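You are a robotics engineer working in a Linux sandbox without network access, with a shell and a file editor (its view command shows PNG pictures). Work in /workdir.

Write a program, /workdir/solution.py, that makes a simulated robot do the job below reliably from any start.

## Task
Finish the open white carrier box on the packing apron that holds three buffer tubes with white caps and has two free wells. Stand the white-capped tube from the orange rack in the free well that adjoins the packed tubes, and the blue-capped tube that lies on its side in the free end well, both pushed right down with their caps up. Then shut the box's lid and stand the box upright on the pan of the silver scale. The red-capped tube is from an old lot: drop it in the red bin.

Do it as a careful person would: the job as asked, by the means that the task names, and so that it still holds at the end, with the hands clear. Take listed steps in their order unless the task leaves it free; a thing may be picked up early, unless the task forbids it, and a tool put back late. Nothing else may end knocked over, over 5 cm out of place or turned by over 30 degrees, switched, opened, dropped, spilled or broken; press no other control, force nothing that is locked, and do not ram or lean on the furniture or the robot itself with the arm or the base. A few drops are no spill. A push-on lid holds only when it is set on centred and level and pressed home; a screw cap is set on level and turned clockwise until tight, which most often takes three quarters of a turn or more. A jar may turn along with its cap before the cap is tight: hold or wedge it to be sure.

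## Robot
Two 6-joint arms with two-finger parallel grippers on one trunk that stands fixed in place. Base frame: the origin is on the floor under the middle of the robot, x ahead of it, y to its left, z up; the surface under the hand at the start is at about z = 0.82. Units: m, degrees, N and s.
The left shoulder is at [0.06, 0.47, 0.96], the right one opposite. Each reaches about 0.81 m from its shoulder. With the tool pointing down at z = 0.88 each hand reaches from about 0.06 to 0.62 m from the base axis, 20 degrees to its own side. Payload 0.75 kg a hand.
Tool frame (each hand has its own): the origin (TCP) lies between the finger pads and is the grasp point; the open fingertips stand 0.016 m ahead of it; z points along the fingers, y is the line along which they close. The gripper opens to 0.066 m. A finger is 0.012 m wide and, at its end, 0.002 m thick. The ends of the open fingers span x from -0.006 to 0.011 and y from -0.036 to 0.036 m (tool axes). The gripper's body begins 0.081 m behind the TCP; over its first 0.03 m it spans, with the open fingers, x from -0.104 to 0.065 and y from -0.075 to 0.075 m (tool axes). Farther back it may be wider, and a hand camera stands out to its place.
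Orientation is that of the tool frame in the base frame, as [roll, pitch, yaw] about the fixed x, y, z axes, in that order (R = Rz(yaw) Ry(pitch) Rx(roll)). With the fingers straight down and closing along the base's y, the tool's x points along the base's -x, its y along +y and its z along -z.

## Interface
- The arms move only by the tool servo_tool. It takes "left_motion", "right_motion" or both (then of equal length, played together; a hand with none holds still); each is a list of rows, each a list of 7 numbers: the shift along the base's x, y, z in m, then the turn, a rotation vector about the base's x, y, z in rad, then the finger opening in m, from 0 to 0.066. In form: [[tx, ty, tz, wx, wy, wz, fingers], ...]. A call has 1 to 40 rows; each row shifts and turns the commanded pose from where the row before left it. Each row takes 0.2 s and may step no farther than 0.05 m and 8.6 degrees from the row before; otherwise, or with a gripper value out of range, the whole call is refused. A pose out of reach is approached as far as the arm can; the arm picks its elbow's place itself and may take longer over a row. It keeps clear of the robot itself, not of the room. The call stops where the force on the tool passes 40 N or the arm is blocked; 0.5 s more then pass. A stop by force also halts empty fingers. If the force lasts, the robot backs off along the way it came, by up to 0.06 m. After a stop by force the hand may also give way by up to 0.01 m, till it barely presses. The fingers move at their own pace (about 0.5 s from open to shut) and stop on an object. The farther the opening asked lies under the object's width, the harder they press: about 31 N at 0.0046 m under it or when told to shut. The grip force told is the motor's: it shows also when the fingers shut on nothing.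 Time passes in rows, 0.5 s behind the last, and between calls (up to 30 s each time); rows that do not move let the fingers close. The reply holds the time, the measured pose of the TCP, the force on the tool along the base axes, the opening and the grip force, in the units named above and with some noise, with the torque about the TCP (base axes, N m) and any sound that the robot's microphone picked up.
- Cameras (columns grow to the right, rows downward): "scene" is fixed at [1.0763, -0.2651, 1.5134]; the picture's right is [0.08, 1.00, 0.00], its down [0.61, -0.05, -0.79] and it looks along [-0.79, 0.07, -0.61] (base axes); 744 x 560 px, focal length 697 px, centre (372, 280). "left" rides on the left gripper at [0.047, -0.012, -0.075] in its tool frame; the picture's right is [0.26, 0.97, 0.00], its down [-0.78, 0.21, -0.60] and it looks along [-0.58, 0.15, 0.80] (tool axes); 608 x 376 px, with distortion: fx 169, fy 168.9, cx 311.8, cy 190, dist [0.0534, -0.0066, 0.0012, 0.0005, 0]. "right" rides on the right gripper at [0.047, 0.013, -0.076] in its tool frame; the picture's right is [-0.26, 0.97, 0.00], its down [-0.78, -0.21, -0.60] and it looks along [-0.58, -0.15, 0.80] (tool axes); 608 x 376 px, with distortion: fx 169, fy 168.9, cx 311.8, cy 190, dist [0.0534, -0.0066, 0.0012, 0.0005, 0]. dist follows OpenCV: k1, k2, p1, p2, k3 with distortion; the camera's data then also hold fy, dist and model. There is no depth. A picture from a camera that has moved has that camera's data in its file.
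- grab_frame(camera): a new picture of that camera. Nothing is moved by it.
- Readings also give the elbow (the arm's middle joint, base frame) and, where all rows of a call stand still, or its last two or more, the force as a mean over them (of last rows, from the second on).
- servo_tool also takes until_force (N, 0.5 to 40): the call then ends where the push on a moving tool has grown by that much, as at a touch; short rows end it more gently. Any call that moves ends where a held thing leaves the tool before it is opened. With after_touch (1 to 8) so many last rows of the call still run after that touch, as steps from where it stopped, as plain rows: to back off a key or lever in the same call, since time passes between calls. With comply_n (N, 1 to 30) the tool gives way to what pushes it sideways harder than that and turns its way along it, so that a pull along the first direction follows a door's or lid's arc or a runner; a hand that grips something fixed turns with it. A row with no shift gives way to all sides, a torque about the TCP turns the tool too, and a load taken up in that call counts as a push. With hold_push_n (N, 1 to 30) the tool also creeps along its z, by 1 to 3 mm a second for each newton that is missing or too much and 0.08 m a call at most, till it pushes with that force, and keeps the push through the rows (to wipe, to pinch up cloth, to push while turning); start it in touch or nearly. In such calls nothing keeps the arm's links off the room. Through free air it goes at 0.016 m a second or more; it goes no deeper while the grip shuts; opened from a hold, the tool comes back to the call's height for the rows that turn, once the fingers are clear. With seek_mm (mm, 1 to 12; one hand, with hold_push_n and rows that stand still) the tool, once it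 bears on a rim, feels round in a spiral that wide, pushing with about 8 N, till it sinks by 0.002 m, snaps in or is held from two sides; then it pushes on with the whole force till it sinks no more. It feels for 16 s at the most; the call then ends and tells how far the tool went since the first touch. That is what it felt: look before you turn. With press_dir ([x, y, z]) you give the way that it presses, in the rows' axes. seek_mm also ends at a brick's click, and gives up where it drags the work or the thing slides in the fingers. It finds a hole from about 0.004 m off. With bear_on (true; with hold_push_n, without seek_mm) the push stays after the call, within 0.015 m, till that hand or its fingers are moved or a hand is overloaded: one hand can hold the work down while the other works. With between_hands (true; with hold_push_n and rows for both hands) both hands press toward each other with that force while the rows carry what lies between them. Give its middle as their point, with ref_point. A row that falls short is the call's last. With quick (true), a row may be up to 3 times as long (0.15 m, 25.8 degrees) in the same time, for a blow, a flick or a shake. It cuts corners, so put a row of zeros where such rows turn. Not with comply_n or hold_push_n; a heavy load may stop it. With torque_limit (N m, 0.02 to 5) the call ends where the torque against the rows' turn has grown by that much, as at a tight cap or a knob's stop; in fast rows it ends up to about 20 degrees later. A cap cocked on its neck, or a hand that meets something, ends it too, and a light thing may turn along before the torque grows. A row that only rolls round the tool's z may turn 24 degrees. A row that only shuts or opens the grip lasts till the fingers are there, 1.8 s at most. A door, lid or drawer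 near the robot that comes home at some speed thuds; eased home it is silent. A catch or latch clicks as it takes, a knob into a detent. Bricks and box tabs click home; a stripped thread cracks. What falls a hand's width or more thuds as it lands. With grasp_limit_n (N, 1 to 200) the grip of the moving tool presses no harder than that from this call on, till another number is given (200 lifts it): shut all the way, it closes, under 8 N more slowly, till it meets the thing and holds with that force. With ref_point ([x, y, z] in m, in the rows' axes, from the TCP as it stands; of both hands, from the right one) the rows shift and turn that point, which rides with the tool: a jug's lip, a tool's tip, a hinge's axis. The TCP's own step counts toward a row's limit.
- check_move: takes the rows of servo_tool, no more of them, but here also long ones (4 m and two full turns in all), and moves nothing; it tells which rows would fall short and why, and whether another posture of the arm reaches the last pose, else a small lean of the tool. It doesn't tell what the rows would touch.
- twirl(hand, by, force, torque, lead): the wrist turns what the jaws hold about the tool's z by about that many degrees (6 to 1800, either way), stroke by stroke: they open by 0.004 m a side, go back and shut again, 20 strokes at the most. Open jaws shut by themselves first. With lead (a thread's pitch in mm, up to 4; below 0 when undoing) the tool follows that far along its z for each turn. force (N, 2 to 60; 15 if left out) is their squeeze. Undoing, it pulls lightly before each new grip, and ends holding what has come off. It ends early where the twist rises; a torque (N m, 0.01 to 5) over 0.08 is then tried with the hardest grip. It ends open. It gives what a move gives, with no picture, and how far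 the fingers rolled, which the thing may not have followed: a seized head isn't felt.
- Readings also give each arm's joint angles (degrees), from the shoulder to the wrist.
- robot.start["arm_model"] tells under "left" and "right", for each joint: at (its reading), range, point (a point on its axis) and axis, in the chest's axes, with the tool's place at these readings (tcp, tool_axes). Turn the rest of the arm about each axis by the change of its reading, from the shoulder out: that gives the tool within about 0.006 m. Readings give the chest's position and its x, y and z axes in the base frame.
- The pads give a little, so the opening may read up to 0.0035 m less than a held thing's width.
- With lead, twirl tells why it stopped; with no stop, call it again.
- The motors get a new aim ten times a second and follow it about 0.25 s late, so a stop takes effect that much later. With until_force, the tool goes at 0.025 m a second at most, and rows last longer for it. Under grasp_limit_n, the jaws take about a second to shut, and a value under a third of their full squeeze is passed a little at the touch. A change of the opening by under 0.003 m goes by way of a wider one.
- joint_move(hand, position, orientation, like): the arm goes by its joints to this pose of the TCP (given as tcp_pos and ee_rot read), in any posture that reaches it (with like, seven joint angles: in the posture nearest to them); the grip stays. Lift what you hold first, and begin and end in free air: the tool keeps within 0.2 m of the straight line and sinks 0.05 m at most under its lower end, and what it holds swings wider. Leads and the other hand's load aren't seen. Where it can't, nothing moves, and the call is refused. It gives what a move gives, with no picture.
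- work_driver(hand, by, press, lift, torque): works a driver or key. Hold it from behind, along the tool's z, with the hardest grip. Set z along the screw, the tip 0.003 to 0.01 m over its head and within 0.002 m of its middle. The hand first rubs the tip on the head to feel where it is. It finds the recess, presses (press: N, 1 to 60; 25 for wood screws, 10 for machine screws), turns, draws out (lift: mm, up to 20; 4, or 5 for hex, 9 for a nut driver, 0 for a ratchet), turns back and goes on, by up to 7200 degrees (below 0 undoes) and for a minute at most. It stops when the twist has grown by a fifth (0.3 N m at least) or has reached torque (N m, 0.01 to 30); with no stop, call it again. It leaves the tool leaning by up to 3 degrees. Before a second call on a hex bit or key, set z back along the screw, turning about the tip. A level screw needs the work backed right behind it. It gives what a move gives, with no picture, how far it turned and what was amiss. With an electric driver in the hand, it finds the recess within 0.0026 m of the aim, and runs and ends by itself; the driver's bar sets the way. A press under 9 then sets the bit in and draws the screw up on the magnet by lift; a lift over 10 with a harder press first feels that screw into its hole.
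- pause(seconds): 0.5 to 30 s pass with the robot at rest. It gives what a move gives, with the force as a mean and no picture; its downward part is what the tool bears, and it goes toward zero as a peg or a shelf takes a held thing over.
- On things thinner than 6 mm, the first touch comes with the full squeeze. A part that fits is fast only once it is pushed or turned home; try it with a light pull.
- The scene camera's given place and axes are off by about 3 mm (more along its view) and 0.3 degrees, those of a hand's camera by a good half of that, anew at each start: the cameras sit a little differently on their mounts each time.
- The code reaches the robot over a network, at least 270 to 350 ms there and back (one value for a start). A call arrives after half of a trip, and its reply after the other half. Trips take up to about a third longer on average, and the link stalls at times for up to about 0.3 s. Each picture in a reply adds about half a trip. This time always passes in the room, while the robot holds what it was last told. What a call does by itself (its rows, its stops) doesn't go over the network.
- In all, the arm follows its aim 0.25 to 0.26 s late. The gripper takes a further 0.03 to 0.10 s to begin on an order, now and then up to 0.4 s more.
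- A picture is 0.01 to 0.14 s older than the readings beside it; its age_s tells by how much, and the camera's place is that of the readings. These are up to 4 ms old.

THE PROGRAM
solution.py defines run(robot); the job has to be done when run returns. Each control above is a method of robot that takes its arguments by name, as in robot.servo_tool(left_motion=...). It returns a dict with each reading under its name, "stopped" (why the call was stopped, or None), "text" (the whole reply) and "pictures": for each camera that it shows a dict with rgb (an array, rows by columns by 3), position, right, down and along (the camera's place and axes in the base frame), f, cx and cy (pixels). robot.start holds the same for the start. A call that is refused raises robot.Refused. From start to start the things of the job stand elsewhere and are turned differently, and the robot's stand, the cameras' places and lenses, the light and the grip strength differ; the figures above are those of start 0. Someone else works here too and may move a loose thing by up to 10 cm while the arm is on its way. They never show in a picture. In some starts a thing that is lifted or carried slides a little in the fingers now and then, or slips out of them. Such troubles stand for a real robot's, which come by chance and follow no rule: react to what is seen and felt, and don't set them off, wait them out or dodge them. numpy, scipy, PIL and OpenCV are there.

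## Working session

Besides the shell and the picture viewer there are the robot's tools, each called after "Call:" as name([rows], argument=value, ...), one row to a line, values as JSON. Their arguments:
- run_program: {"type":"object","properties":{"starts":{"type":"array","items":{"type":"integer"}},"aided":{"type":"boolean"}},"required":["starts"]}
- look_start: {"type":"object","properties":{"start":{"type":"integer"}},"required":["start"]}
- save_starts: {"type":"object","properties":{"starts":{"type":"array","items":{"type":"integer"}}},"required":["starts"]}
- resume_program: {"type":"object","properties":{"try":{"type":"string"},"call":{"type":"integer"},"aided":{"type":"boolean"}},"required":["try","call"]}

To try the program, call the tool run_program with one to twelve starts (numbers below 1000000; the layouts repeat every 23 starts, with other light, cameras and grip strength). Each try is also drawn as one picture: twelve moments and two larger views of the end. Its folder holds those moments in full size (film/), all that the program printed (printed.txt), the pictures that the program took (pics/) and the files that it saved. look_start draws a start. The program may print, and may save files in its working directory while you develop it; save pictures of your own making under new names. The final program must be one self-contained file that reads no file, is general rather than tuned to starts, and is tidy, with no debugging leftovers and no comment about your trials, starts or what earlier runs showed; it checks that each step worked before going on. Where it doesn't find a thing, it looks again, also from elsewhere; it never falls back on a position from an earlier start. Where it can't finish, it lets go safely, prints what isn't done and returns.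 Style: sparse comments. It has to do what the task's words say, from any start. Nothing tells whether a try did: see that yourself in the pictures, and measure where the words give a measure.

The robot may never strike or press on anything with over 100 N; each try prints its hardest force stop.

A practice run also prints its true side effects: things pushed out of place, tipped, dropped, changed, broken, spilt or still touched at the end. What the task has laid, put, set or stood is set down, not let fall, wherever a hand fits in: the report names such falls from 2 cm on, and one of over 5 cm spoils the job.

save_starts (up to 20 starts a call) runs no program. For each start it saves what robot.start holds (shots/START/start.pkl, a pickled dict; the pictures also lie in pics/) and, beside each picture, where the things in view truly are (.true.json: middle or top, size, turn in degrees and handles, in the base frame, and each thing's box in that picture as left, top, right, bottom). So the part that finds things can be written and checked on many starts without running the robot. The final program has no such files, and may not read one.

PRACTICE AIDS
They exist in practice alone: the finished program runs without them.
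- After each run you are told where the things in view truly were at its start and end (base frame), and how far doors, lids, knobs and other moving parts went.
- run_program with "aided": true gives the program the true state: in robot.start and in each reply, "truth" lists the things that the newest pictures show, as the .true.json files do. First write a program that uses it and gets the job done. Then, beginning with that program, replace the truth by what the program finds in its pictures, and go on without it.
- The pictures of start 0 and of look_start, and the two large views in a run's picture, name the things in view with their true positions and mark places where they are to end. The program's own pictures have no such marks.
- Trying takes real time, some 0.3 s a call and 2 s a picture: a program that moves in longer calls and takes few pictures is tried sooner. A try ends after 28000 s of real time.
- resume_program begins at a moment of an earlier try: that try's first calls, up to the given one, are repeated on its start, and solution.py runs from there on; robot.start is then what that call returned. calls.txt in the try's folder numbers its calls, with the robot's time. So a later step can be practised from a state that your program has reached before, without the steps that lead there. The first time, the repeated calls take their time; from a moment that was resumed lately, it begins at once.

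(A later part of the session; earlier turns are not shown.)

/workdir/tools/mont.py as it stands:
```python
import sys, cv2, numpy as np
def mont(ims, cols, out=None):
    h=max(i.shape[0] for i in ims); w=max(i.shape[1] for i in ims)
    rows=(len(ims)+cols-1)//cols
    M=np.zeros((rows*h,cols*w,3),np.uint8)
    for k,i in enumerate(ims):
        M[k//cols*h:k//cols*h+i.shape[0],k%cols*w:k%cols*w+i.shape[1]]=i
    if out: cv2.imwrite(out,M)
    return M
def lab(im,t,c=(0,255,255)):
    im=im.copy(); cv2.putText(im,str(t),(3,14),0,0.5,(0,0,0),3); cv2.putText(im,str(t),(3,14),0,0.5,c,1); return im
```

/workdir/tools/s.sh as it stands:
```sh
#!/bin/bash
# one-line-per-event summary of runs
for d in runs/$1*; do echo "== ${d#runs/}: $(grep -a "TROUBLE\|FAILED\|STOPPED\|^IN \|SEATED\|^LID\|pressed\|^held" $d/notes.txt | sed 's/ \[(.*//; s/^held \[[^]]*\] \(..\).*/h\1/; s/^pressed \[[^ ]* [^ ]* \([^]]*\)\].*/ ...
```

Call:
run_program(starts=[51,60,61,62,63,64,65,66], aided=true)

```text
start 51: the program ran to its end; ended at 466 s after 179 calls; force stops 0; side effects: none; picture: runs/028_start51/film.png
truly, at the start (base frame, m): packed small tube middle [0.636, -0.062, 0.846], turned -90.0 degrees; fourth well of the carrier box in dial pocket 3 top [0.4, 0.115, 0.822], turned -90.0 degrees; loose small tube middle [0.433, -0.023, 0.826], turned 0.0 degrees; last well of the carrier box in dial pocket 3 top [0.4, 0.1, 0.822], turned -90.0 degrees; box lid middle [0.417, 0.13, 0.883], turned to 120.0 degrees (shut 0.0, open 115.0); carrier box middle [0.4, 0.13, 0.845], turned -90.0 degrees; check scale pan top [0.368, -0.13, 0.838], turned -90.0 degrees; red-capped old-lot tube middle [0.53, -0.281, 0.83], turned -101.0 degrees; reject bin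 middle [0.274, -0.382, 0.855], turned 9.0 degrees; check scale tare button middle [0.292, -0.175, 0.839], slid to -0.0 (shut 0.0, open 0.002); check scale middle [0.35, -0.13, 0.829], turned -90.0 degrees; packed small tube middle [0.4, 0.13, 0.845], turned -16.0 degrees; packed small tube middle [0.4, 0.145, 0.845], turned -53.0 degrees; packed small tube middle [0.4, 0.16, 0.845], turned -90.0 degrees; box lid middle [0.567, 0.05, 0.889], turned to 120.0 degrees (shut 0.0, open 115.0); carrier box middle [0.55, 0.05, 0.851], turned -90.0 degrees
truly, at the end (base frame, m): fourth well of the carrier box in dial pocket 3 top [0.372, -0.147, 0.84], turned -80.0 degrees; last well of the carrier box in dial pocket 3 top [0.374, -0.162, 0.84], turned -80.0 degrees; box lid middle [0.367, -0.132, 0.889], turned to -0.0 degrees (shut 0.0, open 115.0); carrier box middle [0.369, -0.132, 0.863], turned -80.0 degrees; check scale pan top [0.368, -0.13, 0.838], turned -90.0 degrees; red-capped old-lot tube middle [0.263, -0.359, 0.83], turned -2.0 degrees; reject bin middle [0.274, -0.382, 0.855], turned 9.0 degrees; print button middle [0.513, -0.515, 0.9], slid to -0.0 (shut 0.0, open 0.004); check button middle [0.546, 0.449, 0.895], slid to -0.0 (shut 0.0, open 0.004); index button middle [0.546, 0.513, 0.895], slid to -0.0 (shut 0.0, open 0.004); reset button middle [0.546, 0.577, 0.895], slid to -0.0 (shut 0.0, open 0.004); emergency stop button middle [0.55, 0.641, 0.916], slid to 0.0 (shut 0.0, open 0.007); check scale tare button middle [0.292, -0.175, 0.839], slid to -0.0 (shut 0.0, open 0.002); printer lid middle [0.591, -0.485, 0.902], turned to -0.0 degrees (shut 0.0, open 105.0); label printer middle [0.551, -0.485, 0.857], turned -90.0 degrees
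truly, parts that move: box lid turns from 0 (shut) to 115 (open) degrees: 120 at the start, 120 to 120 on the way, 120 at the end; check scale tare button slides from 0 (shut) to 2 (open) mm: -0 at the start, -0 to -0 on the way, -0 at the end; box lid turns from 0 (shut) to 115 (open) degrees: 120 at the start, 120 to 120 on the way, 120 at the end; print button slides from 0 (shut) to 4 (open) mm: -0 at the start, -0 to -0 on the way, -0 at the end; check button slides from 0 (shut) to 4 (open) mm: -0 at the start, -0 to -0 on the way, -0 at the end; top drawer slides from 0 (shut) to 340 (open) mm: 0 at the start, 0 to 0 on the way, 0 at the end; box lid turns from 0 (shut) to 115 (open) degrees: 120 at the start, -0 to 120.1 on the way, -0 at the end; index button slides from 0 (shut) to 4 (open) mm: -0 at the start, -0 to -0 on the way, -0 at the end

start 60: the program ran to its end; ended at 441 s after 165 calls; force stops 0; side effects: none; picture: runs/028_start60/film.png
truly, at the start (base frame, m): packed small tube middle [0.636, -0.162, 0.846], turned -90.0 degrees; fourth well of the carrier box in dial pocket 3 top [0.4, 0.015, 0.822], turned -90.0 degrees; loose small tube middle [0.433, -0.123, 0.826], turned 0.0 degrees; last well of the carrier box in dial pocket 3 top [0.4, 0.0, 0.822], turned -90.0 degrees; box lid middle [0.417, 0.03, 0.883], turned to 120.0 degrees (shut 0.0, open 115.0); carrier box middle [0.4, 0.03, 0.845], turned -90.0 degrees; check scale pan top [0.368, -0.23, 0.838], turned -90.0 degrees; red-capped old-lot tube middle [0.53, -0.381, 0.83], turned -101.0 degrees; reject bin middle [0.288, -0.538, 0.855], turned 138.0 degrees; packed small tube middle [0.4, 0.045, 0.845], turned -53.0 degrees; packed small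 tube middle [0.4, 0.06, 0.845], turned -90.0 degrees; packed small tube middle [0.4, 0.03, 0.845], turned -16.0 degrees; steel tray middle [0.535, -0.385, 0.828], turned -95.0 degrees; print button middle [0.513, -0.615, 0.9], slid to -0.0 (shut 0.0, open 0.004); check scale tare button middle [0.292, -0.275, 0.839], slid to -0.0 (shut 0.0, open 0.002); check scale middle [0.35, -0.23, 0.829], turned -90.0 degrees
truly, at the end (base frame, m): fourth well of the carrier box in dial pocket 3 top [0.368, -0.215, 0.84], turned 90.0 degrees; last well of the carrier box in dial pocket 3 top [0.368, -0.2, 0.84], turned 90.0 degrees; box lid middle [0.37, -0.23, 0.889], turned to -0.0 degrees (shut 0.0, open 115.0); carrier box middle [0.368, -0.23, 0.863], turned 90.0 degrees; check scale pan top [0.368, -0.23, 0.838], turned -90.0 degrees; red-capped old-lot tube middle [0.276, -0.544, 0.83], turned -36.0 degrees; reject bin middle [0.288, -0.538, 0.855], turned 138.0 degrees; check scale tare button middle [0.292, -0.275, 0.839], slid to -0.0 (shut 0.0, open 0.002); emergency stop button middle [0.55, 0.541, 0.916], slid to 0.0 (shut 0.0, open 0.007); print button middle [0.513, -0.615, 0.9], slid to -0.0 (shut 0.0, open 0.004); check scale middle [0.35, -0.23, 0.829], turned -90.0 degrees; printer lid middle [0.591, -0.585, 0.902], turned to -0.0 degrees (shut 0.0, open 105.0); label printer middle [0.551, -0.585, 0.857], turned -90.0 degrees; steel tray middle [0.535, -0.385, 0.828], turned -95.0 degrees
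truly, parts that move: box lid turns from 0 (shut) to 115 (open) degrees: 120 at the start, -0 to 120 on the way, -0 at the end; print button slides from 0 (shut) to 4 (open) mm: -0 at the start, -0 to -0 on the way, -0 at the end; check scale tare button slides from 0 (shut) to 2 (open) mm: -0 at the start, -0 to -0 on the way, -0 at the end; box lid turns from 0 (shut) to 115 (open) degrees: 120 at the start, 120 to 120 on the way, 120 at the end; box lid turns from 0 (shut) to 115 (open) degrees: 120 at the start, 120 to 120 on the way, 120 at the end; emergency stop button slides from 0 (shut) to 7 (open) mm: 0 at the start, 0 to 0 on the way, 0 at the end; printer lid turns from 0 (shut) to 105 (open) degrees: -0 at the start, -0 to -0 on the way, -0 at the end; check button slides from 0 (shut) to 4 (open) mm: -0 at the start, -0 to -0 on the way, -0 at the end

start 61: the program ran to its end; ended at 501 s after 180 calls; force stops 0; side effects: none; picture: runs/028_start61/film.png
truly, at the start (base frame, m): packed small tube middle [0.636, -0.062, 0.846], turned -90.0 degrees; fourth well of the carrier box in dial pocket 3 top [0.4, 0.115, 0.822], turned -90.0 degrees; loose small tube middle [0.433, -0.023, 0.826], turned 0.0 degrees; last well of the carrier box in dial pocket 3 top [0.4, 0.1, 0.822], turned -90.0 degrees; box lid middle [0.417, 0.13, 0.883], turned to 120.0 degrees (shut 0.0, open 115.0); carrier box middle [0.4, 0.13, 0.845], turned -90.0 degrees; check scale pan top [0.368, -0.13, 0.838], turned -90.0 degrees; red-capped old-lot tube middle [0.53, -0.281, 0.83], turned -101.0 degrees; reject bin middle [0.336, -0.335, 0.855], turned -154.0 degrees; check scale tare button middle [0.292, -0.175, 0.839], slid to -0.0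 (shut 0.0, open 0.002); check scale middle [0.35, -0.13, 0.829], turned -90.0 degrees; packed small tube middle [0.4, 0.13, 0.845], turned -16.0 degrees; packed small tube middle [0.4, 0.145, 0.845], turned -53.0 degrees; packed small tube middle [0.4, 0.16, 0.845], turned -90.0 degrees; box lid middle [0.567, 0.05, 0.889], turned to 120.0 degrees (shut 0.0, open 115.0); steel tray middle [0.535, -0.285, 0.828], turned -95.0 degrees
truly, at the end (base frame, m): fourth well of the carrier box in dial pocket 3 top [0.374, -0.149, 0.84], turned -79.0 degrees; last well of the carrier box in dial pocket 3 top [0.377, -0.163, 0.84], turned -79.0 degrees; box lid middle [0.37, -0.134, 0.889], turned to -0.0 degrees (shut 0.0, open 115.0); carrier box middle [0.372, -0.134, 0.863], turned -79.0 degrees; check scale pan top [0.368, -0.13, 0.838], turned -90.0 degrees; red-capped old-lot tube middle [0.327, -0.322, 0.83], turned -143.0 degrees; reject bin middle [0.336, -0.335, 0.855], turned -155.0 degrees; print button middle [0.513, -0.515, 0.9], slid to -0.0 (shut 0.0, open 0.004); check button middle [0.546, 0.449, 0.895], slid to -0.0 (shut 0.0, open 0.004); emergency stop button middle [0.55, 0.641, 0.916], slid to 0.0 (shut 0.0, open 0.007); check scale tare button middle [0.292, -0.175, 0.839], slid to -0.0 (shut 0.0, open 0.002); printer lid middle [0.591, -0.485, 0.902], turned to -0.0 degrees (shut 0.0, open 105.0); label printer middle [0.551, -0.485, 0.857], turned -90.0 degrees
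truly, parts that move: box lid turns from 0 (shut) to 115 (open) degrees: 120 at the start, 120 to 120 on the way, 120 at the end; check scale tare button slides from 0 (shut) to 2 (open) mm: -0 at the start, -0 to -0 on the way, -0 at the end; box lid turns from 0 (shut) to 115 (open) degrees: 120 at the start, 120 to 120 on the way, 120 at the end; box lid turns from 0 (shut) to 115 (open) degrees: 120 at the start, -0 to 120 on the way, -0 at the end; check button slides from 0 (shut) to 4 (open) mm: -0 at the start, -0 to -0 on the way, -0 at the end; reset button slides from 0 (shut) to 4 (open) mm: -0 at the start, -0 to -0 on the way, -0 at the end; emergency stop button slides from 0 (shut) to 7 (open) mm: 0 at the start, 0 to 0 on the way, 0 at the end; printer lid turns from 0 (shut) to 105 (open) degrees: -0 at the start, -0 to -0 on the way, -0 at the end

start 62: the program ran to its end; ended at 422 s after 159 calls; force stops 0; side effects: none; picture: runs/028_start62/film.png
truly, at the start (base frame, m): packed small tube middle [0.636, -0.062, 0.846], turned -90.0 degrees; fourth well of the carrier box in dial pocket 3 top [0.4, 0.115, 0.822], turned -90.0 degrees; loose small tube middle [0.433, -0.023, 0.826], turned 0.0 degrees; last well of the carrier box in dial pocket 3 top [0.4, 0.1, 0.822], turned -90.0 degrees; box lid middle [0.417, 0.13, 0.883], turned to 120.0 degrees (shut 0.0, open 115.0); carrier box middle [0.4, 0.13, 0.845], turned -90.0 degrees; check scale pan top [0.368, -0.13, 0.838], turned -90.0 degrees; red-capped old-lot tube middle [0.53, -0.281, 0.83], turned -101.0 degrees; reject bin middle [0.336, -0.302, 0.855], turned -151.0 degrees; check scale tare button middle [0.292, -0.175, 0.839], slid to -0.0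 (shut 0.0, open 0.002); check scale middle [0.35, -0.13, 0.829], turned -90.0 degrees; packed small tube middle [0.4, 0.13, 0.845], turned -16.0 degrees; packed small tube middle [0.4, 0.145, 0.845], turned -53.0 degrees; packed small tube middle [0.4, 0.16, 0.845], turned -90.0 degrees; box lid middle [0.567, 0.05, 0.889], turned to 120.0 degrees (shut 0.0, open 115.0); steel tray middle [0.535, -0.285, 0.828], turned -95.0 degrees
truly, at the end (base frame, m): fourth well of the carrier box in dial pocket 3 top [0.369, -0.146, 0.84], turned -81.0 degrees; last well of the carrier box in dial pocket 3 top [0.372, -0.161, 0.84], turned -81.0 degrees; box lid middle [0.365, -0.131, 0.889], turned to -0.0 degrees (shut 0.0, open 115.0); carrier box middle [0.367, -0.131, 0.863], turned -81.0 degrees; check scale pan top [0.368, -0.13, 0.838], turned -90.0 degrees; red-capped old-lot tube middle [0.335, -0.3, 0.83], turned -147.0 degrees; reject bin middle [0.336, -0.302, 0.855], turned -151.0 degrees; print button middle [0.513, -0.515, 0.9], slid to -0.0 (shut 0.0, open 0.004); index button middle [0.546, 0.513, 0.895], slid to -0.0 (shut 0.0, open 0.004); check button middle [0.546, 0.449, 0.895], slid to -0.0 (shut 0.0, open 0.004); reset button middle [0.546, 0.577, 0.895], slid to -0.0 (shut 0.0, open 0.004); check scale tare button middle [0.292, -0.175, 0.839], slid to -0.0 (shut 0.0, open 0.002); emergency stop button middle [0.55, 0.641, 0.916], slid to 0.0 (shut 0.0, open 0.007); printer lid middle [0.591, -0.485, 0.902], turned to -0.0 degrees (shut 0.0, open 105.0); label printer middle [0.551, -0.485, 0.857], turned -90.0 degrees
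truly, parts that move: box lid turns from 0 (shut) to 115 (open) degrees: 120 at the start, 120 to 120 on the way, 120 at the end; check scale tare button slides from 0 (shut) to 2 (open) mm: -0 at the start, -0 to -0 on the way, -0 at the end; box lid turns from 0 (shut) to 115 (open) degrees: 120 at the start, 120 to 120 on the way, 120 at the end; top drawer slides from 0 (shut) to 340 (open) mm: 0 at the start, 0 to 0 on the way, 0 at the end; box lid turns from 0 (shut) to 115 (open) degrees: 120 at the start, -0 to 120.1 on the way, -0 at the end; check button slides from 0 (shut) to 4 (open) mm: -0 at the start, -0 to -0 on the way, -0 at the end; reset button slides from 0 (shut) to 4 (open) mm: -0 at the start, -0 to -0 on the way, -0 at the end; printer lid turns from 0 (shut) to 105 (open) degrees: -0 at the start, -0 to -0 on the way, -0 at the end

start 63: the program ran to its end; ended at 474 s after 181 calls; force stops 0; side effects: none; picture: runs/028_start63/film.png
truly, at the start (base frame, m): packed small tube middle [0.636, -0.112, 0.846], turned -90.0 degrees; fourth well of the carrier box in dial pocket 3 top [0.4, 0.065, 0.822], turned -90.0 degrees; loose small tube middle [0.433, -0.073, 0.826], turned 0.0 degrees; last well of the carrier box in dial pocket 3 top [0.4, 0.05, 0.822], turned -90.0 degrees; box lid middle [0.417, 0.08, 0.883], turned to 120.0 degrees (shut 0.0, open 115.0); carrier box middle [0.4, 0.08, 0.845], turned -90.0 degrees; check scale pan top [0.368, -0.18, 0.838], turned -90.0 degrees; red-capped old-lot tube middle [0.53, -0.331, 0.83], turned -101.0 degrees; reject bin middle [0.39, -0.412, 0.855], turned 176.0 degrees; check scale tare button middle [0.292, -0.225, 0.839], slid to -0.0 (shut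 0.0, open 0.002); check scale middle [0.35, -0.18, 0.829], turned -90.0 degrees; packed small tube middle [0.4, 0.08, 0.845], turned -16.0 degrees; packed small tube middle [0.4, 0.095, 0.845], turned -53.0 degrees; packed small tube middle [0.4, 0.11, 0.845], turned -90.0 degrees; steel tray middle [0.535, -0.335, 0.828], turned -95.0 degrees; box lid middle [0.567, 0.0, 0.889], turned to 120.0 degrees (shut 0.0, open 115.0)
truly, at the end (base frame, m): fourth well of the carrier box in dial pocket 3 top [0.367, -0.165, 0.84], turned 90.0 degrees; last well of the carrier box in dial pocket 3 top [0.367, -0.15, 0.84], turned 90.0 degrees; box lid middle [0.369, -0.18, 0.889], turned to -0.0 degrees (shut 0.0, open 115.0); carrier box middle [0.367, -0.18, 0.863], turned 90.0 degrees; check scale pan top [0.368, -0.18, 0.838], turned -90.0 degrees; red-capped old-lot tube middle [0.389, -0.412, 0.83], turned -12.0 degrees; reject bin middle [0.39, -0.412, 0.855], turned 176.0 degrees; print button middle [0.513, -0.565, 0.9], slid to -0.0 (shut 0.0, open 0.004); check scale tare button middle [0.292, -0.225, 0.839], slid to -0.0 (shut 0.0, open 0.002); index button middle [0.546, 0.463, 0.895], slid to -0.0 (shut 0.0, open 0.004); reset button middle [0.546, 0.527, 0.895], slid to -0.0 (shut 0.0, open 0.004); emergency stop button middle [0.55, 0.591, 0.916], slid to 0.0 (shut 0.0, open 0.007); check button middle [0.546, 0.399, 0.895], slid to -0.0 (shut 0.0, open 0.004); printer lid middle [0.591, -0.535, 0.902], turned to -0.0 degrees (shut 0.0, open 105.0); label printer middle [0.551, -0.535, 0.857], turned -90.0 degrees; check scale middle [0.35, -0.18, 0.829], turned -90.0 degrees
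truly, parts that move: box lid turns from 0 (shut) to 115 (open) degrees: 120 at the start, 120 to 120 on the way, 120 at the end; check scale tare button slides from 0 (shut) to 2 (open) mm: -0 at the start, -0 to -0 on the way, -0 at the end; box lid turns from 0 (shut) to 115 (open) degrees: 120 at the start, 120 to 120 on the way, 120 at the end; check button slides from 0 (shut) to 4 (open) mm: -0 at the start, -0 to -0 on the way, -0 at the end; index button slides from 0 (shut) to 4 (open) mm: -0 at the start, -0 to -0 on the way, -0 at the end; box lid turns from 0 (shut) to 115 (open) degrees: 120 at the start, -0 to 120.1 on the way, -0 at the end; reset button slides from 0 (shut) to 4 (open) mm: -0 at the start, -0 to -0 on the way, -0 at the end; emergency stop button slides from 0 (shut) to 7 (open) mm: 0 at the start, 0 to 0 on the way, 0 at the end

start 64: the program ran to its end; ended at 575 s after 170 calls; force stops 0; side effects: dial box3 tipped; packed dial box3 tipped; packed dial box3 tipped; packed dial box3 tipped; picture: runs/028_start64/film.png
truly, at the start (base frame, m): packed small tube middle [0.636, -0.062, 0.846], turned -90.0 degrees; fourth well of the carrier box in dial pocket 3 top [0.4, 0.115, 0.822], turned -90.0 degrees; loose small tube middle [0.433, -0.023, 0.826], turned 0.0 degrees; last well of the carrier box in dial pocket 3 top [0.4, 0.1, 0.822], turned -90.0 degrees; box lid middle [0.417, 0.13, 0.883], turned to 120.0 degrees (shut 0.0, open 115.0); carrier box middle [0.4, 0.13, 0.845], turned -90.0 degrees; check scale pan top [0.368, -0.13, 0.838], turned -90.0 degrees; red-capped old-lot tube middle [0.53, -0.281, 0.83], turned -101.0 degrees; reject bin middle [0.366, -0.355, 0.855], turned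 143.0 degrees; check scale tare button middle [0.292, -0.175, 0.839], slid to -0.0 (shut 0.0, open 0.002); check scale middle [0.35, -0.13, 0.829], turned -90.0 degrees; packed small tube middle [0.4, 0.13, 0.845], turned -16.0 degrees; packed small tube middle [0.4, 0.145, 0.845], turned -53.0 degrees; packed small tube middle [0.4, 0.16, 0.845], turned -90.0 degrees; box lid middle [0.567, 0.05, 0.889], turned to 120.0 degrees (shut 0.0, open 115.0); carrier box middle [0.55, 0.05, 0.851], turned -90.0 degrees
truly, at the end (base frame, m): packed small tube middle [0.274, 0.111, 0.83], turned -83.0 degrees; fourth well of the carrier box in dial pocket 3 top [0.234, 0.108, 0.831], turned -84.0 degrees; loose small tube middle [0.27, 0.097, 0.83], turned 115.0 degrees; last well of the carrier box in dial pocket 3 top [0.236, 0.093, 0.831], turned -84.0 degrees; box lid middle [0.295, 0.129, 0.822], turned to 91.4 degrees (shut 0.0, open 115.0); carrier box middle [0.256, 0.125, 0.832], turned -84.0 degrees; check scale pan top [0.368, -0.13, 0.838], turned -90.0 degrees; red-capped old-lot tube middle [0.357, -0.363, 0.83], turned -30.0 degrees; reject bin middle [0.366, -0.355, 0.855], turned 143.0 degrees; print button middle [0.513, -0.515, 0.9], slid to -0.0 (shut 0.0, open 0.004); index button middle [0.546, 0.513, 0.895], slid to -0.0 (shut 0.0, open 0.004); check button middle [0.546, 0.448, 0.895], slid to -0.0 (shut 0.0, open 0.004); reset button middle [0.546, 0.577, 0.895], slid to -0.0 (shut 0.0, open 0.004); emergency stop button middle [0.55, 0.641, 0.916], slid to 0.0 (shut 0.0, open 0.007); check scale tare button middle [0.292, -0.176, 0.839], slid to -0.0 (shut 0.0, open 0.002); label printer middle [0.551, -0.485, 0.857], turned -90.0 degrees
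truly, parts that move: box lid turns from 0 (shut) to 115 (open) degrees: 120 at the start, 120 to 120 on the way, 120 at the end; check scale tare button slides from 0 (shut) to 2 (open) mm: -0 at the start, -0 to -0 on the way, -0 at the end; box lid turns from 0 (shut) to 115 (open) degrees: 120 at the start, 120 to 120 on the way, 120 at the end; box lid turns from 0 (shut) to 115 (open) degrees: 120 at the start, 91.4 to 120.1 on the way, 91.4 at the end; print button slides from 0 (shut) to 4 (open) mm: -0 at the start, -0 to -0 on the way, -0 at the end; index button slides from 0 (shut) to 4 (open) mm: -0 at the start, -0 to -0 on the way, -0 at the end; check button slides from 0 (shut) to 4 (open) mm: -0 at the start, -0 to -0 on the way, -0 at the end; reset button slides from 0 (shut) to 4 (open) mm: -0 at the start, -0 to -0 on the way, -0 at the end
Not done (the box is nowhere to be seen): shut the lid, stand the box on the scale.

start 65: the program ran to its end; ended at 471 s after 176 calls; force stops 0; side effects: none; picture: runs/028_start65/film.png
truly, at the start (base frame, m): packed small tube middle [0.636, -0.112, 0.846], turned -90.0 degrees; fourth well of the carrier box in dial pocket 3 top [0.4, 0.065, 0.822], turned -90.0 degrees; loose small tube middle [0.433, -0.073, 0.826], turned 0.0 degrees; last well of the carrier box in dial pocket 3 top [0.4, 0.05, 0.822], turned -90.0 degrees; box lid middle [0.417, 0.08, 0.883], turned to 120.0 degrees (shut 0.0, open 115.0); carrier box middle [0.4, 0.08, 0.845], turned -90.0 degrees; check scale pan top [0.368, -0.18, 0.838], turned -90.0 degrees; red-capped old-lot tube middle [0.53, -0.331, 0.83], turned -101.0 degrees; reject bin middle [0.346, -0.411, 0.855], turned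 -79.0 degrees; packed small tube middle [0.4, 0.095, 0.845], turned -53.0 degrees; packed small tube middle [0.4, 0.08, 0.845], turned -16.0 degrees; packed small tube middle [0.4, 0.11, 0.845], turned -90.0 degrees; check scale tare button middle [0.292, -0.225, 0.839], slid to -0.0 (shut 0.0, open 0.002); check scale middle [0.35, -0.18, 0.829], turned -90.0 degrees; box lid middle [0.567, 0.0, 0.889], turned to 120.0 degrees (shut 0.0, open 115.0); carrier box middle [0.55, 0.0, 0.851], turned -90.0 degrees
truly, at the end (base frame, m): fourth well of the carrier box in dial pocket 3 top [0.368, -0.163, 0.84], turned 89.0 degrees; last well of the carrier box in dial pocket 3 top [0.368, -0.148, 0.84], turned 89.0 degrees; box lid middle [0.37, -0.178, 0.889], turned to -0.0 degrees (shut 0.0, open 115.0); carrier box middle [0.368, -0.178, 0.863], turned 89.0 degrees; check scale pan top [0.368, -0.18, 0.838], turned -90.0 degrees; red-capped old-lot tube middle [0.336, -0.415, 0.83], turned -74.0 degrees; reject bin middle [0.346, -0.411, 0.855], turned -79.0 degrees; print button middle [0.513, -0.565, 0.9], slid to -0.0 (shut 0.0, open 0.004); check scale tare button middle [0.292, -0.225, 0.839], slid to -0.0 (shut 0.0, open 0.002); index button middle [0.546, 0.463, 0.895], slid to -0.0 (shut 0.0, open 0.004); reset button middle [0.546, 0.527, 0.895], slid to -0.0 (shut 0.0, open 0.004); check button middle [0.546, 0.399, 0.895], slid to -0.0 (shut 0.0, open 0.004); emergency stop button middle [0.55, 0.591, 0.916], slid to 0.0 (shut 0.0, open 0.007); printer lid middle [0.591, -0.535, 0.902], turned to -0.0 degrees (shut 0.0, open 105.0); label printer middle [0.551, -0.535, 0.857], turned -90.0 degrees; check scale middle [0.35, -0.18, 0.829], turned -90.0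 degrees
truly, parts that move: box lid turns from 0 (shut) to 115 (open) degrees: 120 at the start, 120 to 120 on the way, 120 at the end; check scale tare button slides from 0 (shut) to 2 (open) mm: -0 at the start, -0 to -0 on the way, -0 at the end; box lid turns from 0 (shut) to 115 (open) degrees: 120 at the start, 120 to 120 on the way, 120 at the end; check button slides from 0 (shut) to 4 (open) mm: -0 at the start, -0 to -0 on the way, -0 at the end; index button slides from 0 (shut) to 4 (open) mm: -0 at the start, -0 to -0 on the way, -0 at the end; box lid turns from 0 (shut) to 115 (open) degrees: 120 at the start, -0 to 120.1 on the way, -0 at the end; reset button slides from 0 (shut) to 4 (open) mm: -0 at the start, -0 to -0 on the way, -0 at the end; emergency stop button slides from 0 (shut) to 7 (open) mm: 0 at the start, 0 to 0 on the way, 0 at the end

start 66: the program ran to its end; ended at 448 s after 175 calls; force stops 0; side effects: none; picture: runs/028_start66/film.png
truly, at the start (base frame, m): packed small tube middle [0.636, 0.138, 0.846], turned -90.0 degrees; fourth well of the carrier box in dial pocket 3 top [0.4, 0.315, 0.822], turned -90.0 degrees; loose small tube middle [0.433, 0.177, 0.826], turned 0.0 degrees; last well of the carrier box in dial pocket 3 top [0.4, 0.3, 0.822], turned -90.0 degrees; box lid middle [0.417, 0.33, 0.883], turned to 120.0 degrees (shut 0.0, open 115.0); carrier box middle [0.4, 0.33, 0.845], turned -90.0 degrees; check scale pan top [0.368, 0.07, 0.838], turned -90.0 degrees; red-capped old-lot tube middle [0.53, -0.081, 0.83], turned -101.0 degrees; reject bin middle [0.303, -0.179, 0.855], turned 35.0 degrees; print button middle [0.513, -0.315, 0.9], slid to -0.0 (shut 0.0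, open 0.004); packed small tube middle [0.4, 0.36, 0.845], turned -90.0 degrees; packed small tube middle [0.4, 0.345, 0.845], turned -53.0 degrees; packed small tube middle [0.4, 0.33, 0.845], turned -16.0 degrees; label printer plug middle [0.602, -0.477, 0.872], turned -90.0 degrees; label printer cord middle [0.546, -0.422, 0.831]; shipping carton left flap middle [0.462, -0.719, 0.904], turned to 7.0 degrees (shut -90.0, open 60.0)
truly, at the end (base frame, m): fourth well of the carrier box in dial pocket 3 top [0.363, 0.057, 0.84], turned -94.0 degrees; last well of the carrier box in dial pocket 3 top [0.362, 0.042, 0.84], turned -94.0 degrees; box lid middle [0.362, 0.072, 0.889], turned to -0.0 degrees (shut 0.0, open 115.0); carrier box middle [0.364, 0.072, 0.863], turned -94.0 degrees; check scale pan top [0.364, 0.073, 0.838], turned -95.0 degrees; red-capped old-lot tube middle [0.321, -0.206, 0.83], turned -148.0 degrees; reject bin middle [0.303, -0.179, 0.855], turned 35.0 degrees; shipping carton left flap middle [0.462, -0.719, 0.904], turned to 7.0 degrees (shut -90.0, open 60.0); print button middle [0.513, -0.315, 0.9], slid to -0.0 (shut 0.0, open 0.004); shipping carton front flap middle [0.415, -0.797, 0.909], turned to 6.0 degrees (shut -90.0, open 60.0); label printer cord middle [0.546, -0.422, 0.831]; label printer plug middle [0.602, -0.477, 0.872], turned -90.0 degrees
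truly, parts that move: box lid turns from 0 (shut) to 115 (open) degrees: 120 at the start, -0 to 120.1 on the way, -0 at the end; print button slides from 0 (shut) to 4 (open) mm: -0 at the start, -0 to -0 on the way, -0 at the end; shipping carton left flap turns from -90 (shut) to 60 (open) degrees: 7 at the start, 7 to 7 on the way, 7 at the end; box lid turns from 0 (shut) to 115 (open) degrees: 120 at the start, 120 to 120 on the way, 120 at the end; box lid turns from 0 (shut) to 115 (open) degrees: 120 at the start, 120 to 120 on the way, 120 at the end; check scale tare button slides from 0 (shut) to 2 (open) mm: -0 at the start, -0 to -0 on the way, -0 at the end; top drawer slides from 0 (shut) to 340 (open) mm: 0 at the start, 0 to 0 on the way, 0 at the end; box lid turns from 0 (shut) to 115 (open) degrees: 120 at the start, 120 to 120.1 on the way, 120.1 at the end
```

```bash
cd /workdir && tools/s.sh 028; grep -av "^  \|^MISS" runs/028_start64/notes.txt | cut -c1-230 | head -120
```

```text
== 028_start51: h56;in1;S0.86 tint 0.01 proud 1.6;h69;in1;S0.50 tint 0.49 proud 0.2;p52.5;LID [0.61 0.53 0.27];h87;bin211
== 028_start60: h46;in1;S0.85 tint 0.04 proud 1.1;h74;in1;S0.43 tint 0.46 proud 1.2;p53.6;LID [0.64 0.54 0.27];h86;bin232
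== 028_start61: h56;in1;S0.79 tint 0.03 proud 0.1;h60;in1;S0.45 tint 0.49 proud 0.4;p53.2;LID [0.65 0.56 0.28];h87;bin198
== 028_start62: h56;in1;S0.82 tint 0.04 proud 0.5;h74;in1;S0.58 tint 0.47 proud 1.2;p53.5;LID [0.59 0.48 0.24];h86;bin210
== 028_start63: h47;in1;S0.85 tint 0.06 proud -0.3;h70;in1;S0.49 tint 0.47 proud -1.0;p51.8;LID [0.69 0.59 0.32];h96;bin210
== 028_start64: h55;in1;S0.85 tint 0.03 proud 1.3;h69;in1;S0.49 tint 0.44 proud 1.1;p46.8;TROUBLE Lost('the box is not where it was') 120;TROUBLE Missing('the box is nowhere to be seen') 145;FAILED the box is nowhere to be seen;h87;bin244
== 028_start65: h55;in1;S0.73 tint 0.04 proud 0.0;h75;in1;S0.54 tint 0.48 proud -0.0;p52.8;LID [0.59 0.5  0.26];h89;bin210
== 028_start66: h36;in1;S0.83 tint 0.02 proud 0.9;h69;in1;S0.46 tint 0.44 proud 0.7;p53.6;LID [0.62 0.52 0.25];h11;bin166
HUNT 0 s rack 0.62 (0.647 -0.115 86) | 0.62 (0.647 -0.115 -94) | 0.38 (0.650 -0.088 -94) | 0.38 (0.650 -0.088 86)
HUNT 0 s bin 0.57 (0.366 -0.358 143) | 0.53 (0.370 -0.354 -38) | 0.31 (0.339 -0.362 -128) | 0.30 (0.390 -0.329 -37)
HUNT 0 s scale 0.63 (0.347 -0.133 -0) | 0.56 (0.345 -0.132 1) | 0.39 (0.564 -0.277 -97) | 0.38 (0.568 -0.283 -5)
HUNT 0 s spare box 0.48 (0.546 0.053 -180) | 0.45 (0.549 0.051 1) | 0.36 (0.515 0.052 0) | 0.15 (0.579 -0.287 -4)
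PLAN look there 0.88 ['right', '']
HUNT 3 r box 0.62 (0.399 0.126 0) | 0.26 (0.395 0.124 177) | 0.22 (0.440 0.143 -179) | 0.21 (0.482 -0.327 125)
PLAN look there 1.20 ['left', '']
HUNT 6 l box 0.65 (0.405 0.137 -1) | 0.52 (0.405 0.137 -1) | 0.40 (0.405 0.137 178) | 0.29 (0.405 0.137 178)
STEP stand the white-capped tube in its well 6 48.3
PLAN look there 2.95 ['right', '']
holes [-0.27 -0.29 -0.27 -0.25 -0.35 -0.31 -0.35 -0.29 -0.28  0.85] 0.6979006
PLAN take the white-capped tube 0.75 ['right', 'h50 l55', '']
gripped 0.0115 [2.9 0.5 10.4]
held [2.9 0.0 10.3] 55.42423274988485
PLAN put the white-capped tube in 0.39 [30]
tip [5.5 0.3 63.0] [-7.4 -5.8] held [2.7 -0.0 10.3] [([0.401, 0.112, 0.906], 10, -108.0)] [([0.4, 0.13, 0.845], 0, -90.0), ([0.417, 0.13, 0.883], 120.0, None)]
PLAN watch the box 0.44 ['', -100, 50, -135, 0.16]
tip [0.8 0.7 62.8] [-7.3 -6.8] held [2.8 -0.1 8.8] [([0.398, 0.113, 0.906], 11, -108.0)] [([0.4, 0.13, 0.845], 0, -90.0), ([0.417, 0.13, 0.883], 120.0, None)]
tip [0.1 0.5 46.9] [-7.1 -6.3] held [2.9 -0.1 8.6] [([0.398, 0.113, 0.89], 10, -108.0)] [([0.4, 0.13, 0.845], 0, -90.0), ([0.417, 0.13, 0.883], 120.0, None)]
tip [0.2 0.6 37.2] [-7.1 -6.3] held [2.9 -0.1 8.4] [([0.398, 0.113, 0.88], 10, -108.0)] [([0.4, 0.13, 0.845], 0, -90.0), ([0.417, 0.13, 0.883], 120.0, None)]
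tip [0.5 -1.0 28.7] [-2.9 -0.1] held [2.8 -0.1 8.4] [([0.401, 0.114, 0.872], 4, -109.0)] [([0.402, 0.13, 0.845], 0, -89.0), ([0.419, 0.13, 0.883], 120.1, None)]
IN after 1
PLAN look there 0.11 ['left', '']
SEATED 0.85 tint 0.03 proud 1.3 [([0.405, 0.115, 0.845], 0, -108.0)] [([0.403, 0.13, 0.845], 0, -87.0), ([0.42, 0.131, 0.883], 120.1, None)]
STEP stand the blue-capped tube in its well 48 161.8
HUNT 50 s blue-capped tube 0.65 (0.433 -0.046 -89) | 0.52 (0.434 -0.046 -71) | 0.43 (0.432 -0.046 102) | 0.03 (0.499 -0.285 -89)
PLAN look there 2.17 ['right', '']
HUNT 52 r blue-capped tube 0.75 (0.435 -0.044 -83) | 0.55 (0.436 -0.043 -75) | 0.54 (0.433 -0.044 -87) | 0.34 (0.435 -0.044 87)
PLAN take the blue-capped tube 0.47 ['right', 'h97 l20', '']
gripped 0.0111 [0.4 -0.2 13.3]
held [1.0 -0.0 13.1] 69.3937786624969
PLAN put the blue-capped tube in 0.22 [10]
tip [-4.5 1.6 64.5] [-7.  -6.3] held [1.1 -0.0 13.0] [([0.397, 0.099, 0.907], 11, 27.0)] [([0.403, 0.13, 0.845], 0, -87.0), ([0.42, 0.131, 0.883], 120.1, None)]
PLAN watch the box 0.50 ['', -80, 50, -135, 0.16]
tip [1.4 -0.1 60.7] [-9.  -6.5] held [1.4 -0.0 12.2] [([0.403, 0.097, 0.904], 11, 27.0)] [([0.403, 0.13, 0.845], 0, -87.0), ([0.42, 0.131, 0.883], 120.1, None)]
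tip [1.8 1.6 46.5] [-7.7 -6.4] held [1.4 0.0 12.1] [([0.404, 0.099, 0.89], 10, 27.0)] [([0.403, 0.13, 0.845], 0, -87.0), ([0.42, 0.131, 0.883], 120.1, None)]
tip [0.3 0.3 36.9] [-7.4 -6.1] held [1.4 0.0 12.1] [([0.402, 0.098, 0.88], 9, 28.0)] [([0.403, 0.13, 0.845], 0, -87.0), ([0.42, 0.131, 0.883], 120.1, None)]
tip [-0.7 0.8 27.3] [-3.1 -0.1] held [1.4 0.0 12.1] [([0.403, 0.101, 0.871], 2, 28.0)] [([0.403, 0.13, 0.845], 0, -87.0), ([0.42, 0.131, 0.883], 120.1, None)]
IN after 1
PLAN look there 0.08 ['left', '']
SEATED 0.49 tint 0.44 proud 1.1 [([0.405, 0.101, 0.845], 0, 28.0)] [([0.403, 0.13, 0.845], 0, -87.0), ([0.42, 0.131, 0.883], 120.1, None)]
STEP shut the lid 92 275.4
PLAN get at the lid 0.00 ['left', 'h0 l0']
folded None
pressed [-4.8 0.1 46.8] [ 0.6 -1.6  5.1]
PLAN look there 0.06 ['left', '']
TROUBLE Lost('the box is not where it was') 120
PLAN look there 0.14 ['left', '']
HUNT 122 l box 0.22 (0.426 0.068 176) | 0.21 (0.429 0.081 178) | 0.18 (0.324 0.136 -175) | 0.16 (0.423 0.092 179)
PLAN look there 0.13 ['left', '']
HUNT 124 l box 0.30 (0.266 0.135 6) | 0.25 (0.471 -0.010 174) | 0.19 (0.246 0.137 -176) | 0.18 (0.485 -0.010 147)
PLAN look there 0.12 ['left', '']
HUNT 126 l box 0.40 (0.268 0.126 5) | 0.34 (0.269 0.115 5) | 0.31 (0.267 0.141 5) | 0.30 (0.270 0.110 5)
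PLAN look there 0.28 ['left', '']
HUNT 128 l box 0.25 (0.285 0.125 -176) | 0.23 (0.269 0.117 5) | 0.22 (0.252 0.130 -175) | 0.22 (0.266 0.125 -175)
PLAN look there 0.30 ['left', '']
HUNT 130 l box 0.21 (0.498 0.277 180) | 0.16 (0.525 0.250 94) | 0.16 (0.525 0.249 -86) | 0.15 (0.508 0.249 94)
PLAN look there 0.25 ['left', '']
HUNT 132 l box 0.19 (0.573 0.142 -161) | 0.19 (0.476 0.026 179) | 0.19 (0.475 0.039 179) | 0.17 (0.500 0.212 -180)
PLAN look there 0.56 ['left', '']
HUNT 134 l box 0.21 (0.460 0.118 177) | 0.20 (0.463 0.105 -177) | 0.18 (0.456 0.124 -172) | 0.17 (0.454 0.144 -167)
PLAN look there 0.46 ['left', '']
HUNT 136 l box 0.23 (0.493 0.181 35) | 0.22 (0.494 0.179 -145) | 0.19 (0.516 0.186 35) | 0.16 (0.519 0.182 -145)
PLAN look there 0.33 ['right', '']
HUNT 139 r box 0.20 (0.427 -0.039 -93) | 0.19 (0.394 -0.036 -91) | 0.17 (0.418 0.119 -179) | 0.16 (0.401 -0.033 178)
PLAN look there 0.23 ['right', '']
HUNT 141 r box 0.08 (0.537 0.151 54) | 0.03 (0.557 0.166 -179) | 0.02 (0.547 0.162 -165) | 0.00 (0.488 -0.019 -139)
PLAN look there 0.37 ['right', '']
HUNT 143 r box 0.12 (0.386 -0.031 -90) | 0.08 (0.372 -0.026 -89) | 0.04 (0.386 -0.035 -14) | 0.03 (0.386 -0.036 171)
PLAN look there 0.74 ['right', '']
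HUNT 145 r box 
TROUBLE Missing('the box is nowhere to be seen') 145
FAILED the box is nowhere to be seen
STEP drop the red-capped tube in the bin 145 516.5
HUNT 147 s red-capped tube 0.67 (0.545 -0.295 -19) | 0.46 (0.545 -0.296 163) | 0.43 (0.545 -0.295 -44) | 0.42 (0.545 -0.294 -130)
PLAN look there 0.63 ['right', '']
HUNT 149 r red-capped tube 0.90 (0.544 -0.293 -18) | 0.80 (0.543 -0.293 -18) | 0.34 (0.544 -0.292 134) | 0.32 (0.544 -0.293 179)
PLAN take the red-capped tube 0.15 ['right', 'h0 l0', '']
gripped 0.0089 [-10.0 -0.5 13.0]
held [-11.6 -0.1 13.0] 87.02672218223042
PLAN reach the bin 0.15 ['']
PLAN reach the bin 0.15 ['']
IN BIN 244 4480 0.9555803571428572 0.81058776
```

View /workdir/runs/028_start64/film.png

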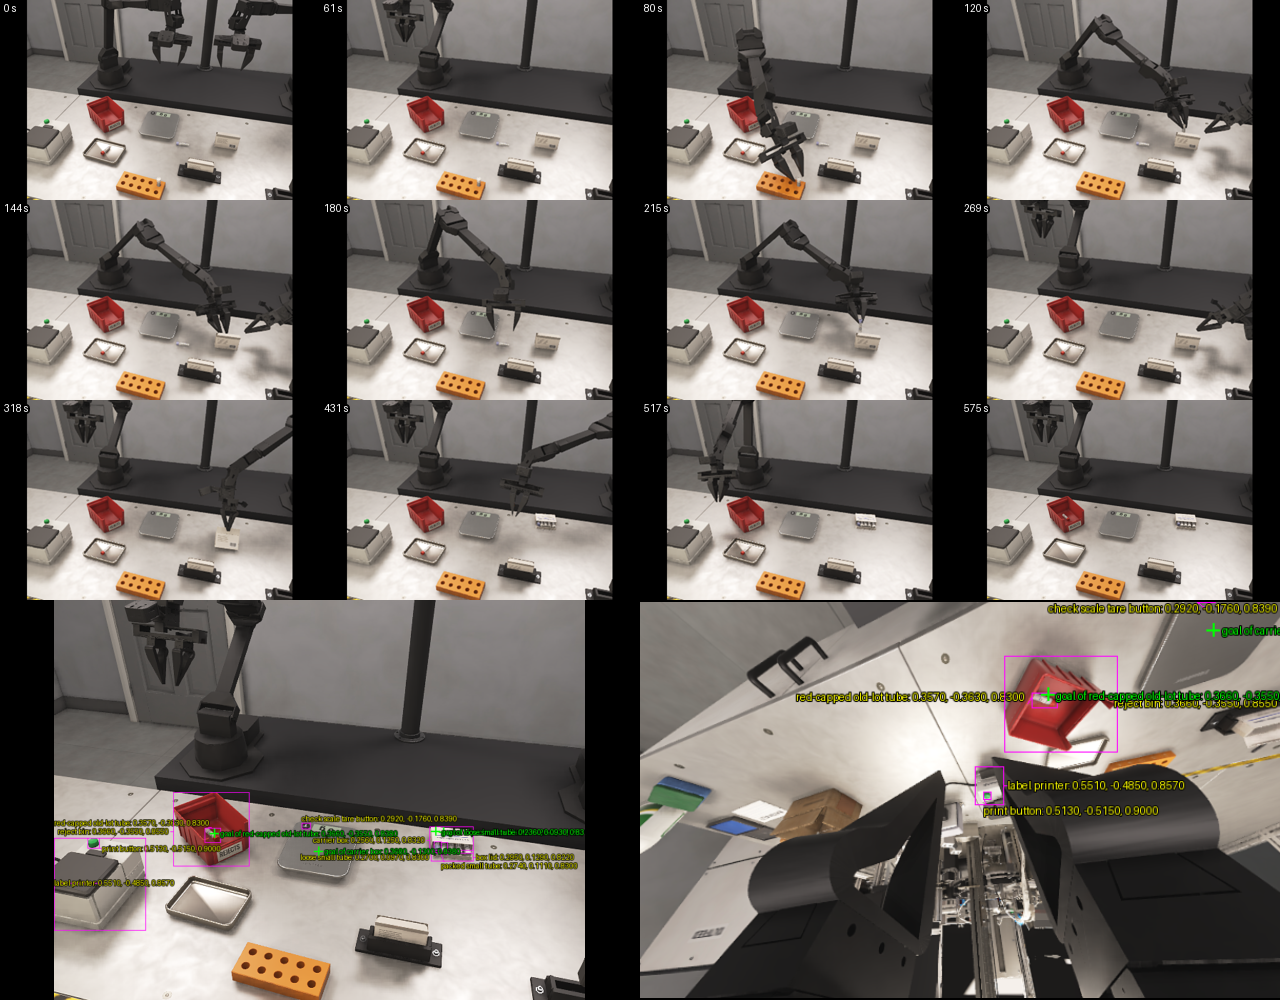

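```bash
cd /workdir && sed -n '/STEP shut/,/TROUBLE/p' runs/028_start64/notes.txt | cut -c1-250; cat tools/tr.py; ls runs/028_start64/tr | tail -40; sed -n 92,122p runs/028_start64/calls.txt | cut -c1-200
```

```text
STEP shut the lid 92 275.4
PLAN get at the lid 0.00 ['left', 'h0 l0']
    route l 0 0.002 [0.028 0.033]
  see 94 l box 0.68/0.66 n167 [0.2 -1.9 0.5 0.2 0.1 -0.3]  
  see 96 l box 0.70/0.69 n167 [-0.1 0.1 0.9 0.2 0.2 -0.2] wide 
  see 98 l box 0.69/0.68 n167 [0.2 -0.5 0.5 -0.5 -0.1 0.1]  
folded None
    route l 0 0.004 [0.023 0.022]
  see 113 l box 0.57/0.45 n80 [3.6 8.4 -0.4 0.6 -0.4 11.9] wide 
    miss l [-0.5 0.4 3.4] 
    miss l [-0.3 1.1 0.5] 
    miss l [-0.9 -0.0 0.2] 
pressed [-4.8 0.1 46.8] [ 0.6 -1.6  5.1]
PLAN look there 0.06 ['left', '']
    route l 0.04 0.004 [0.035 0.044]
  see 120 l rack 0.54/0.53 n134 [1.2 1.9 -5.8 0.7 -0.4 0.0]  
  see 120 l box 0.09/0.08 n126 [1.3 -1.5 0.3 0.1 -0.1 -0.0]  REJECT
TROUBLE Lost('the box is not where it was') 120
import sys,glob,cv2
sys.path.insert(0,'/workdir/tools')
from mont import mont
run,pat=sys.argv[1],sys.argv[2]; lo,hi=(int(sys.argv[3]),int(sys.argv[4])) if len(sys.argv)>4 else (0,9999); size=int(sys.argv[5]) if len(sys.argv)>5 else 300
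import re
fs=[f for f in sorted(glob.glob(f'/workdir/runs/{run}*/tr/*.jpg')) if re.search(pat,f.split('/')[-1]) and lo<=int(f.split('/')[-1][:3])<=hi]
cols=1800//size
if len(fs)>cols*4: fs=[fs[round(i*(len(fs)-1)/(cols*4-1))] for i in range(cols*4)]
mont([cv2.resize(cv2.imread(f),(size,size),interpolation=cv2.INTER_AREA) for f in fs],min(cols,len(fs)),'/workdir/v/a.png')
080_104_l_box.jpg
080_105_l_blue.jpg
080_106_r_blue.jpg
085_107_l_box.jpg
085_108_r_box.jpg
085_109_l_box.jpg
085_110_r_box.jpg
085_111_r_box.jpg
085_112_l_box.jpg
085_113_l_blue.jpg
085_114_r_blue.jpg
092_115_l_box.jpg
094_116_l_box.jpg
096_117_l_box.jpg
098_118_l_box.jpg
113_119_l_box.jpg
120_120_l_rack.jpg
120_121_l_box.jpg
122_122_l_rack.jpg
124_124_l_rack.jpg
126_126_l_scale.jpg
128_128_l_scale.jpg
130_130_l_rack.jpg
132_132_l_rack.jpg
134_134_l_rack.jpg
136_136_l_rack.jpg
139_138_r_scale.jpg
141_140_r_rack.jpg
143_142_r_rack.jpg
145_144_r_rack.jpg
147_146_s_rack.jpg
147_147_s_scale.jpg
149_150_r_red.jpg
151_151_r_red.jpg
153_152_r_red.jpg
155_153_r_red.jpg
162_154_r_red.jpg
165_155_r_bin.jpg
165_156_s_bin.jpg
169_157_r_bin.jpg
92 275.8 s grab_frame
93 280.9 s servo_tool
94 281.3 s grab_frame
95 284.0 s servo_tool
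96 284.3 s grab_frame
97 287.6 s servo_tool
98 288.0 s grab_frame
99 290.6 s servo_tool
100 293.1 s servo_tool
101 295.7 s servo_tool
102 298.4 s servo_tool
103 300.9 s servo_tool
104 303.0 s servo_tool
105 305.1 s servo_tool
106 307.6 s servo_tool
107 309.9 s servo_tool
108 312.3 s servo_tool
109 314.6 s servo_tool
110 317.7 s servo_tool
111 320.6 s servo_tool
112 322.5 s servo_tool
113 322.8 s grab_frame
114 325.9 s servo_tool
115 327.8 s servo_tool
116 329.7 s servo_tool
117 332.6 s servo_tool
118 335.3 s servo_tool
119 341.5 s servo_tool
120 341.8 s grab_frame
121 345.8 s servo_tool
122 346.1 s grab_frame
```

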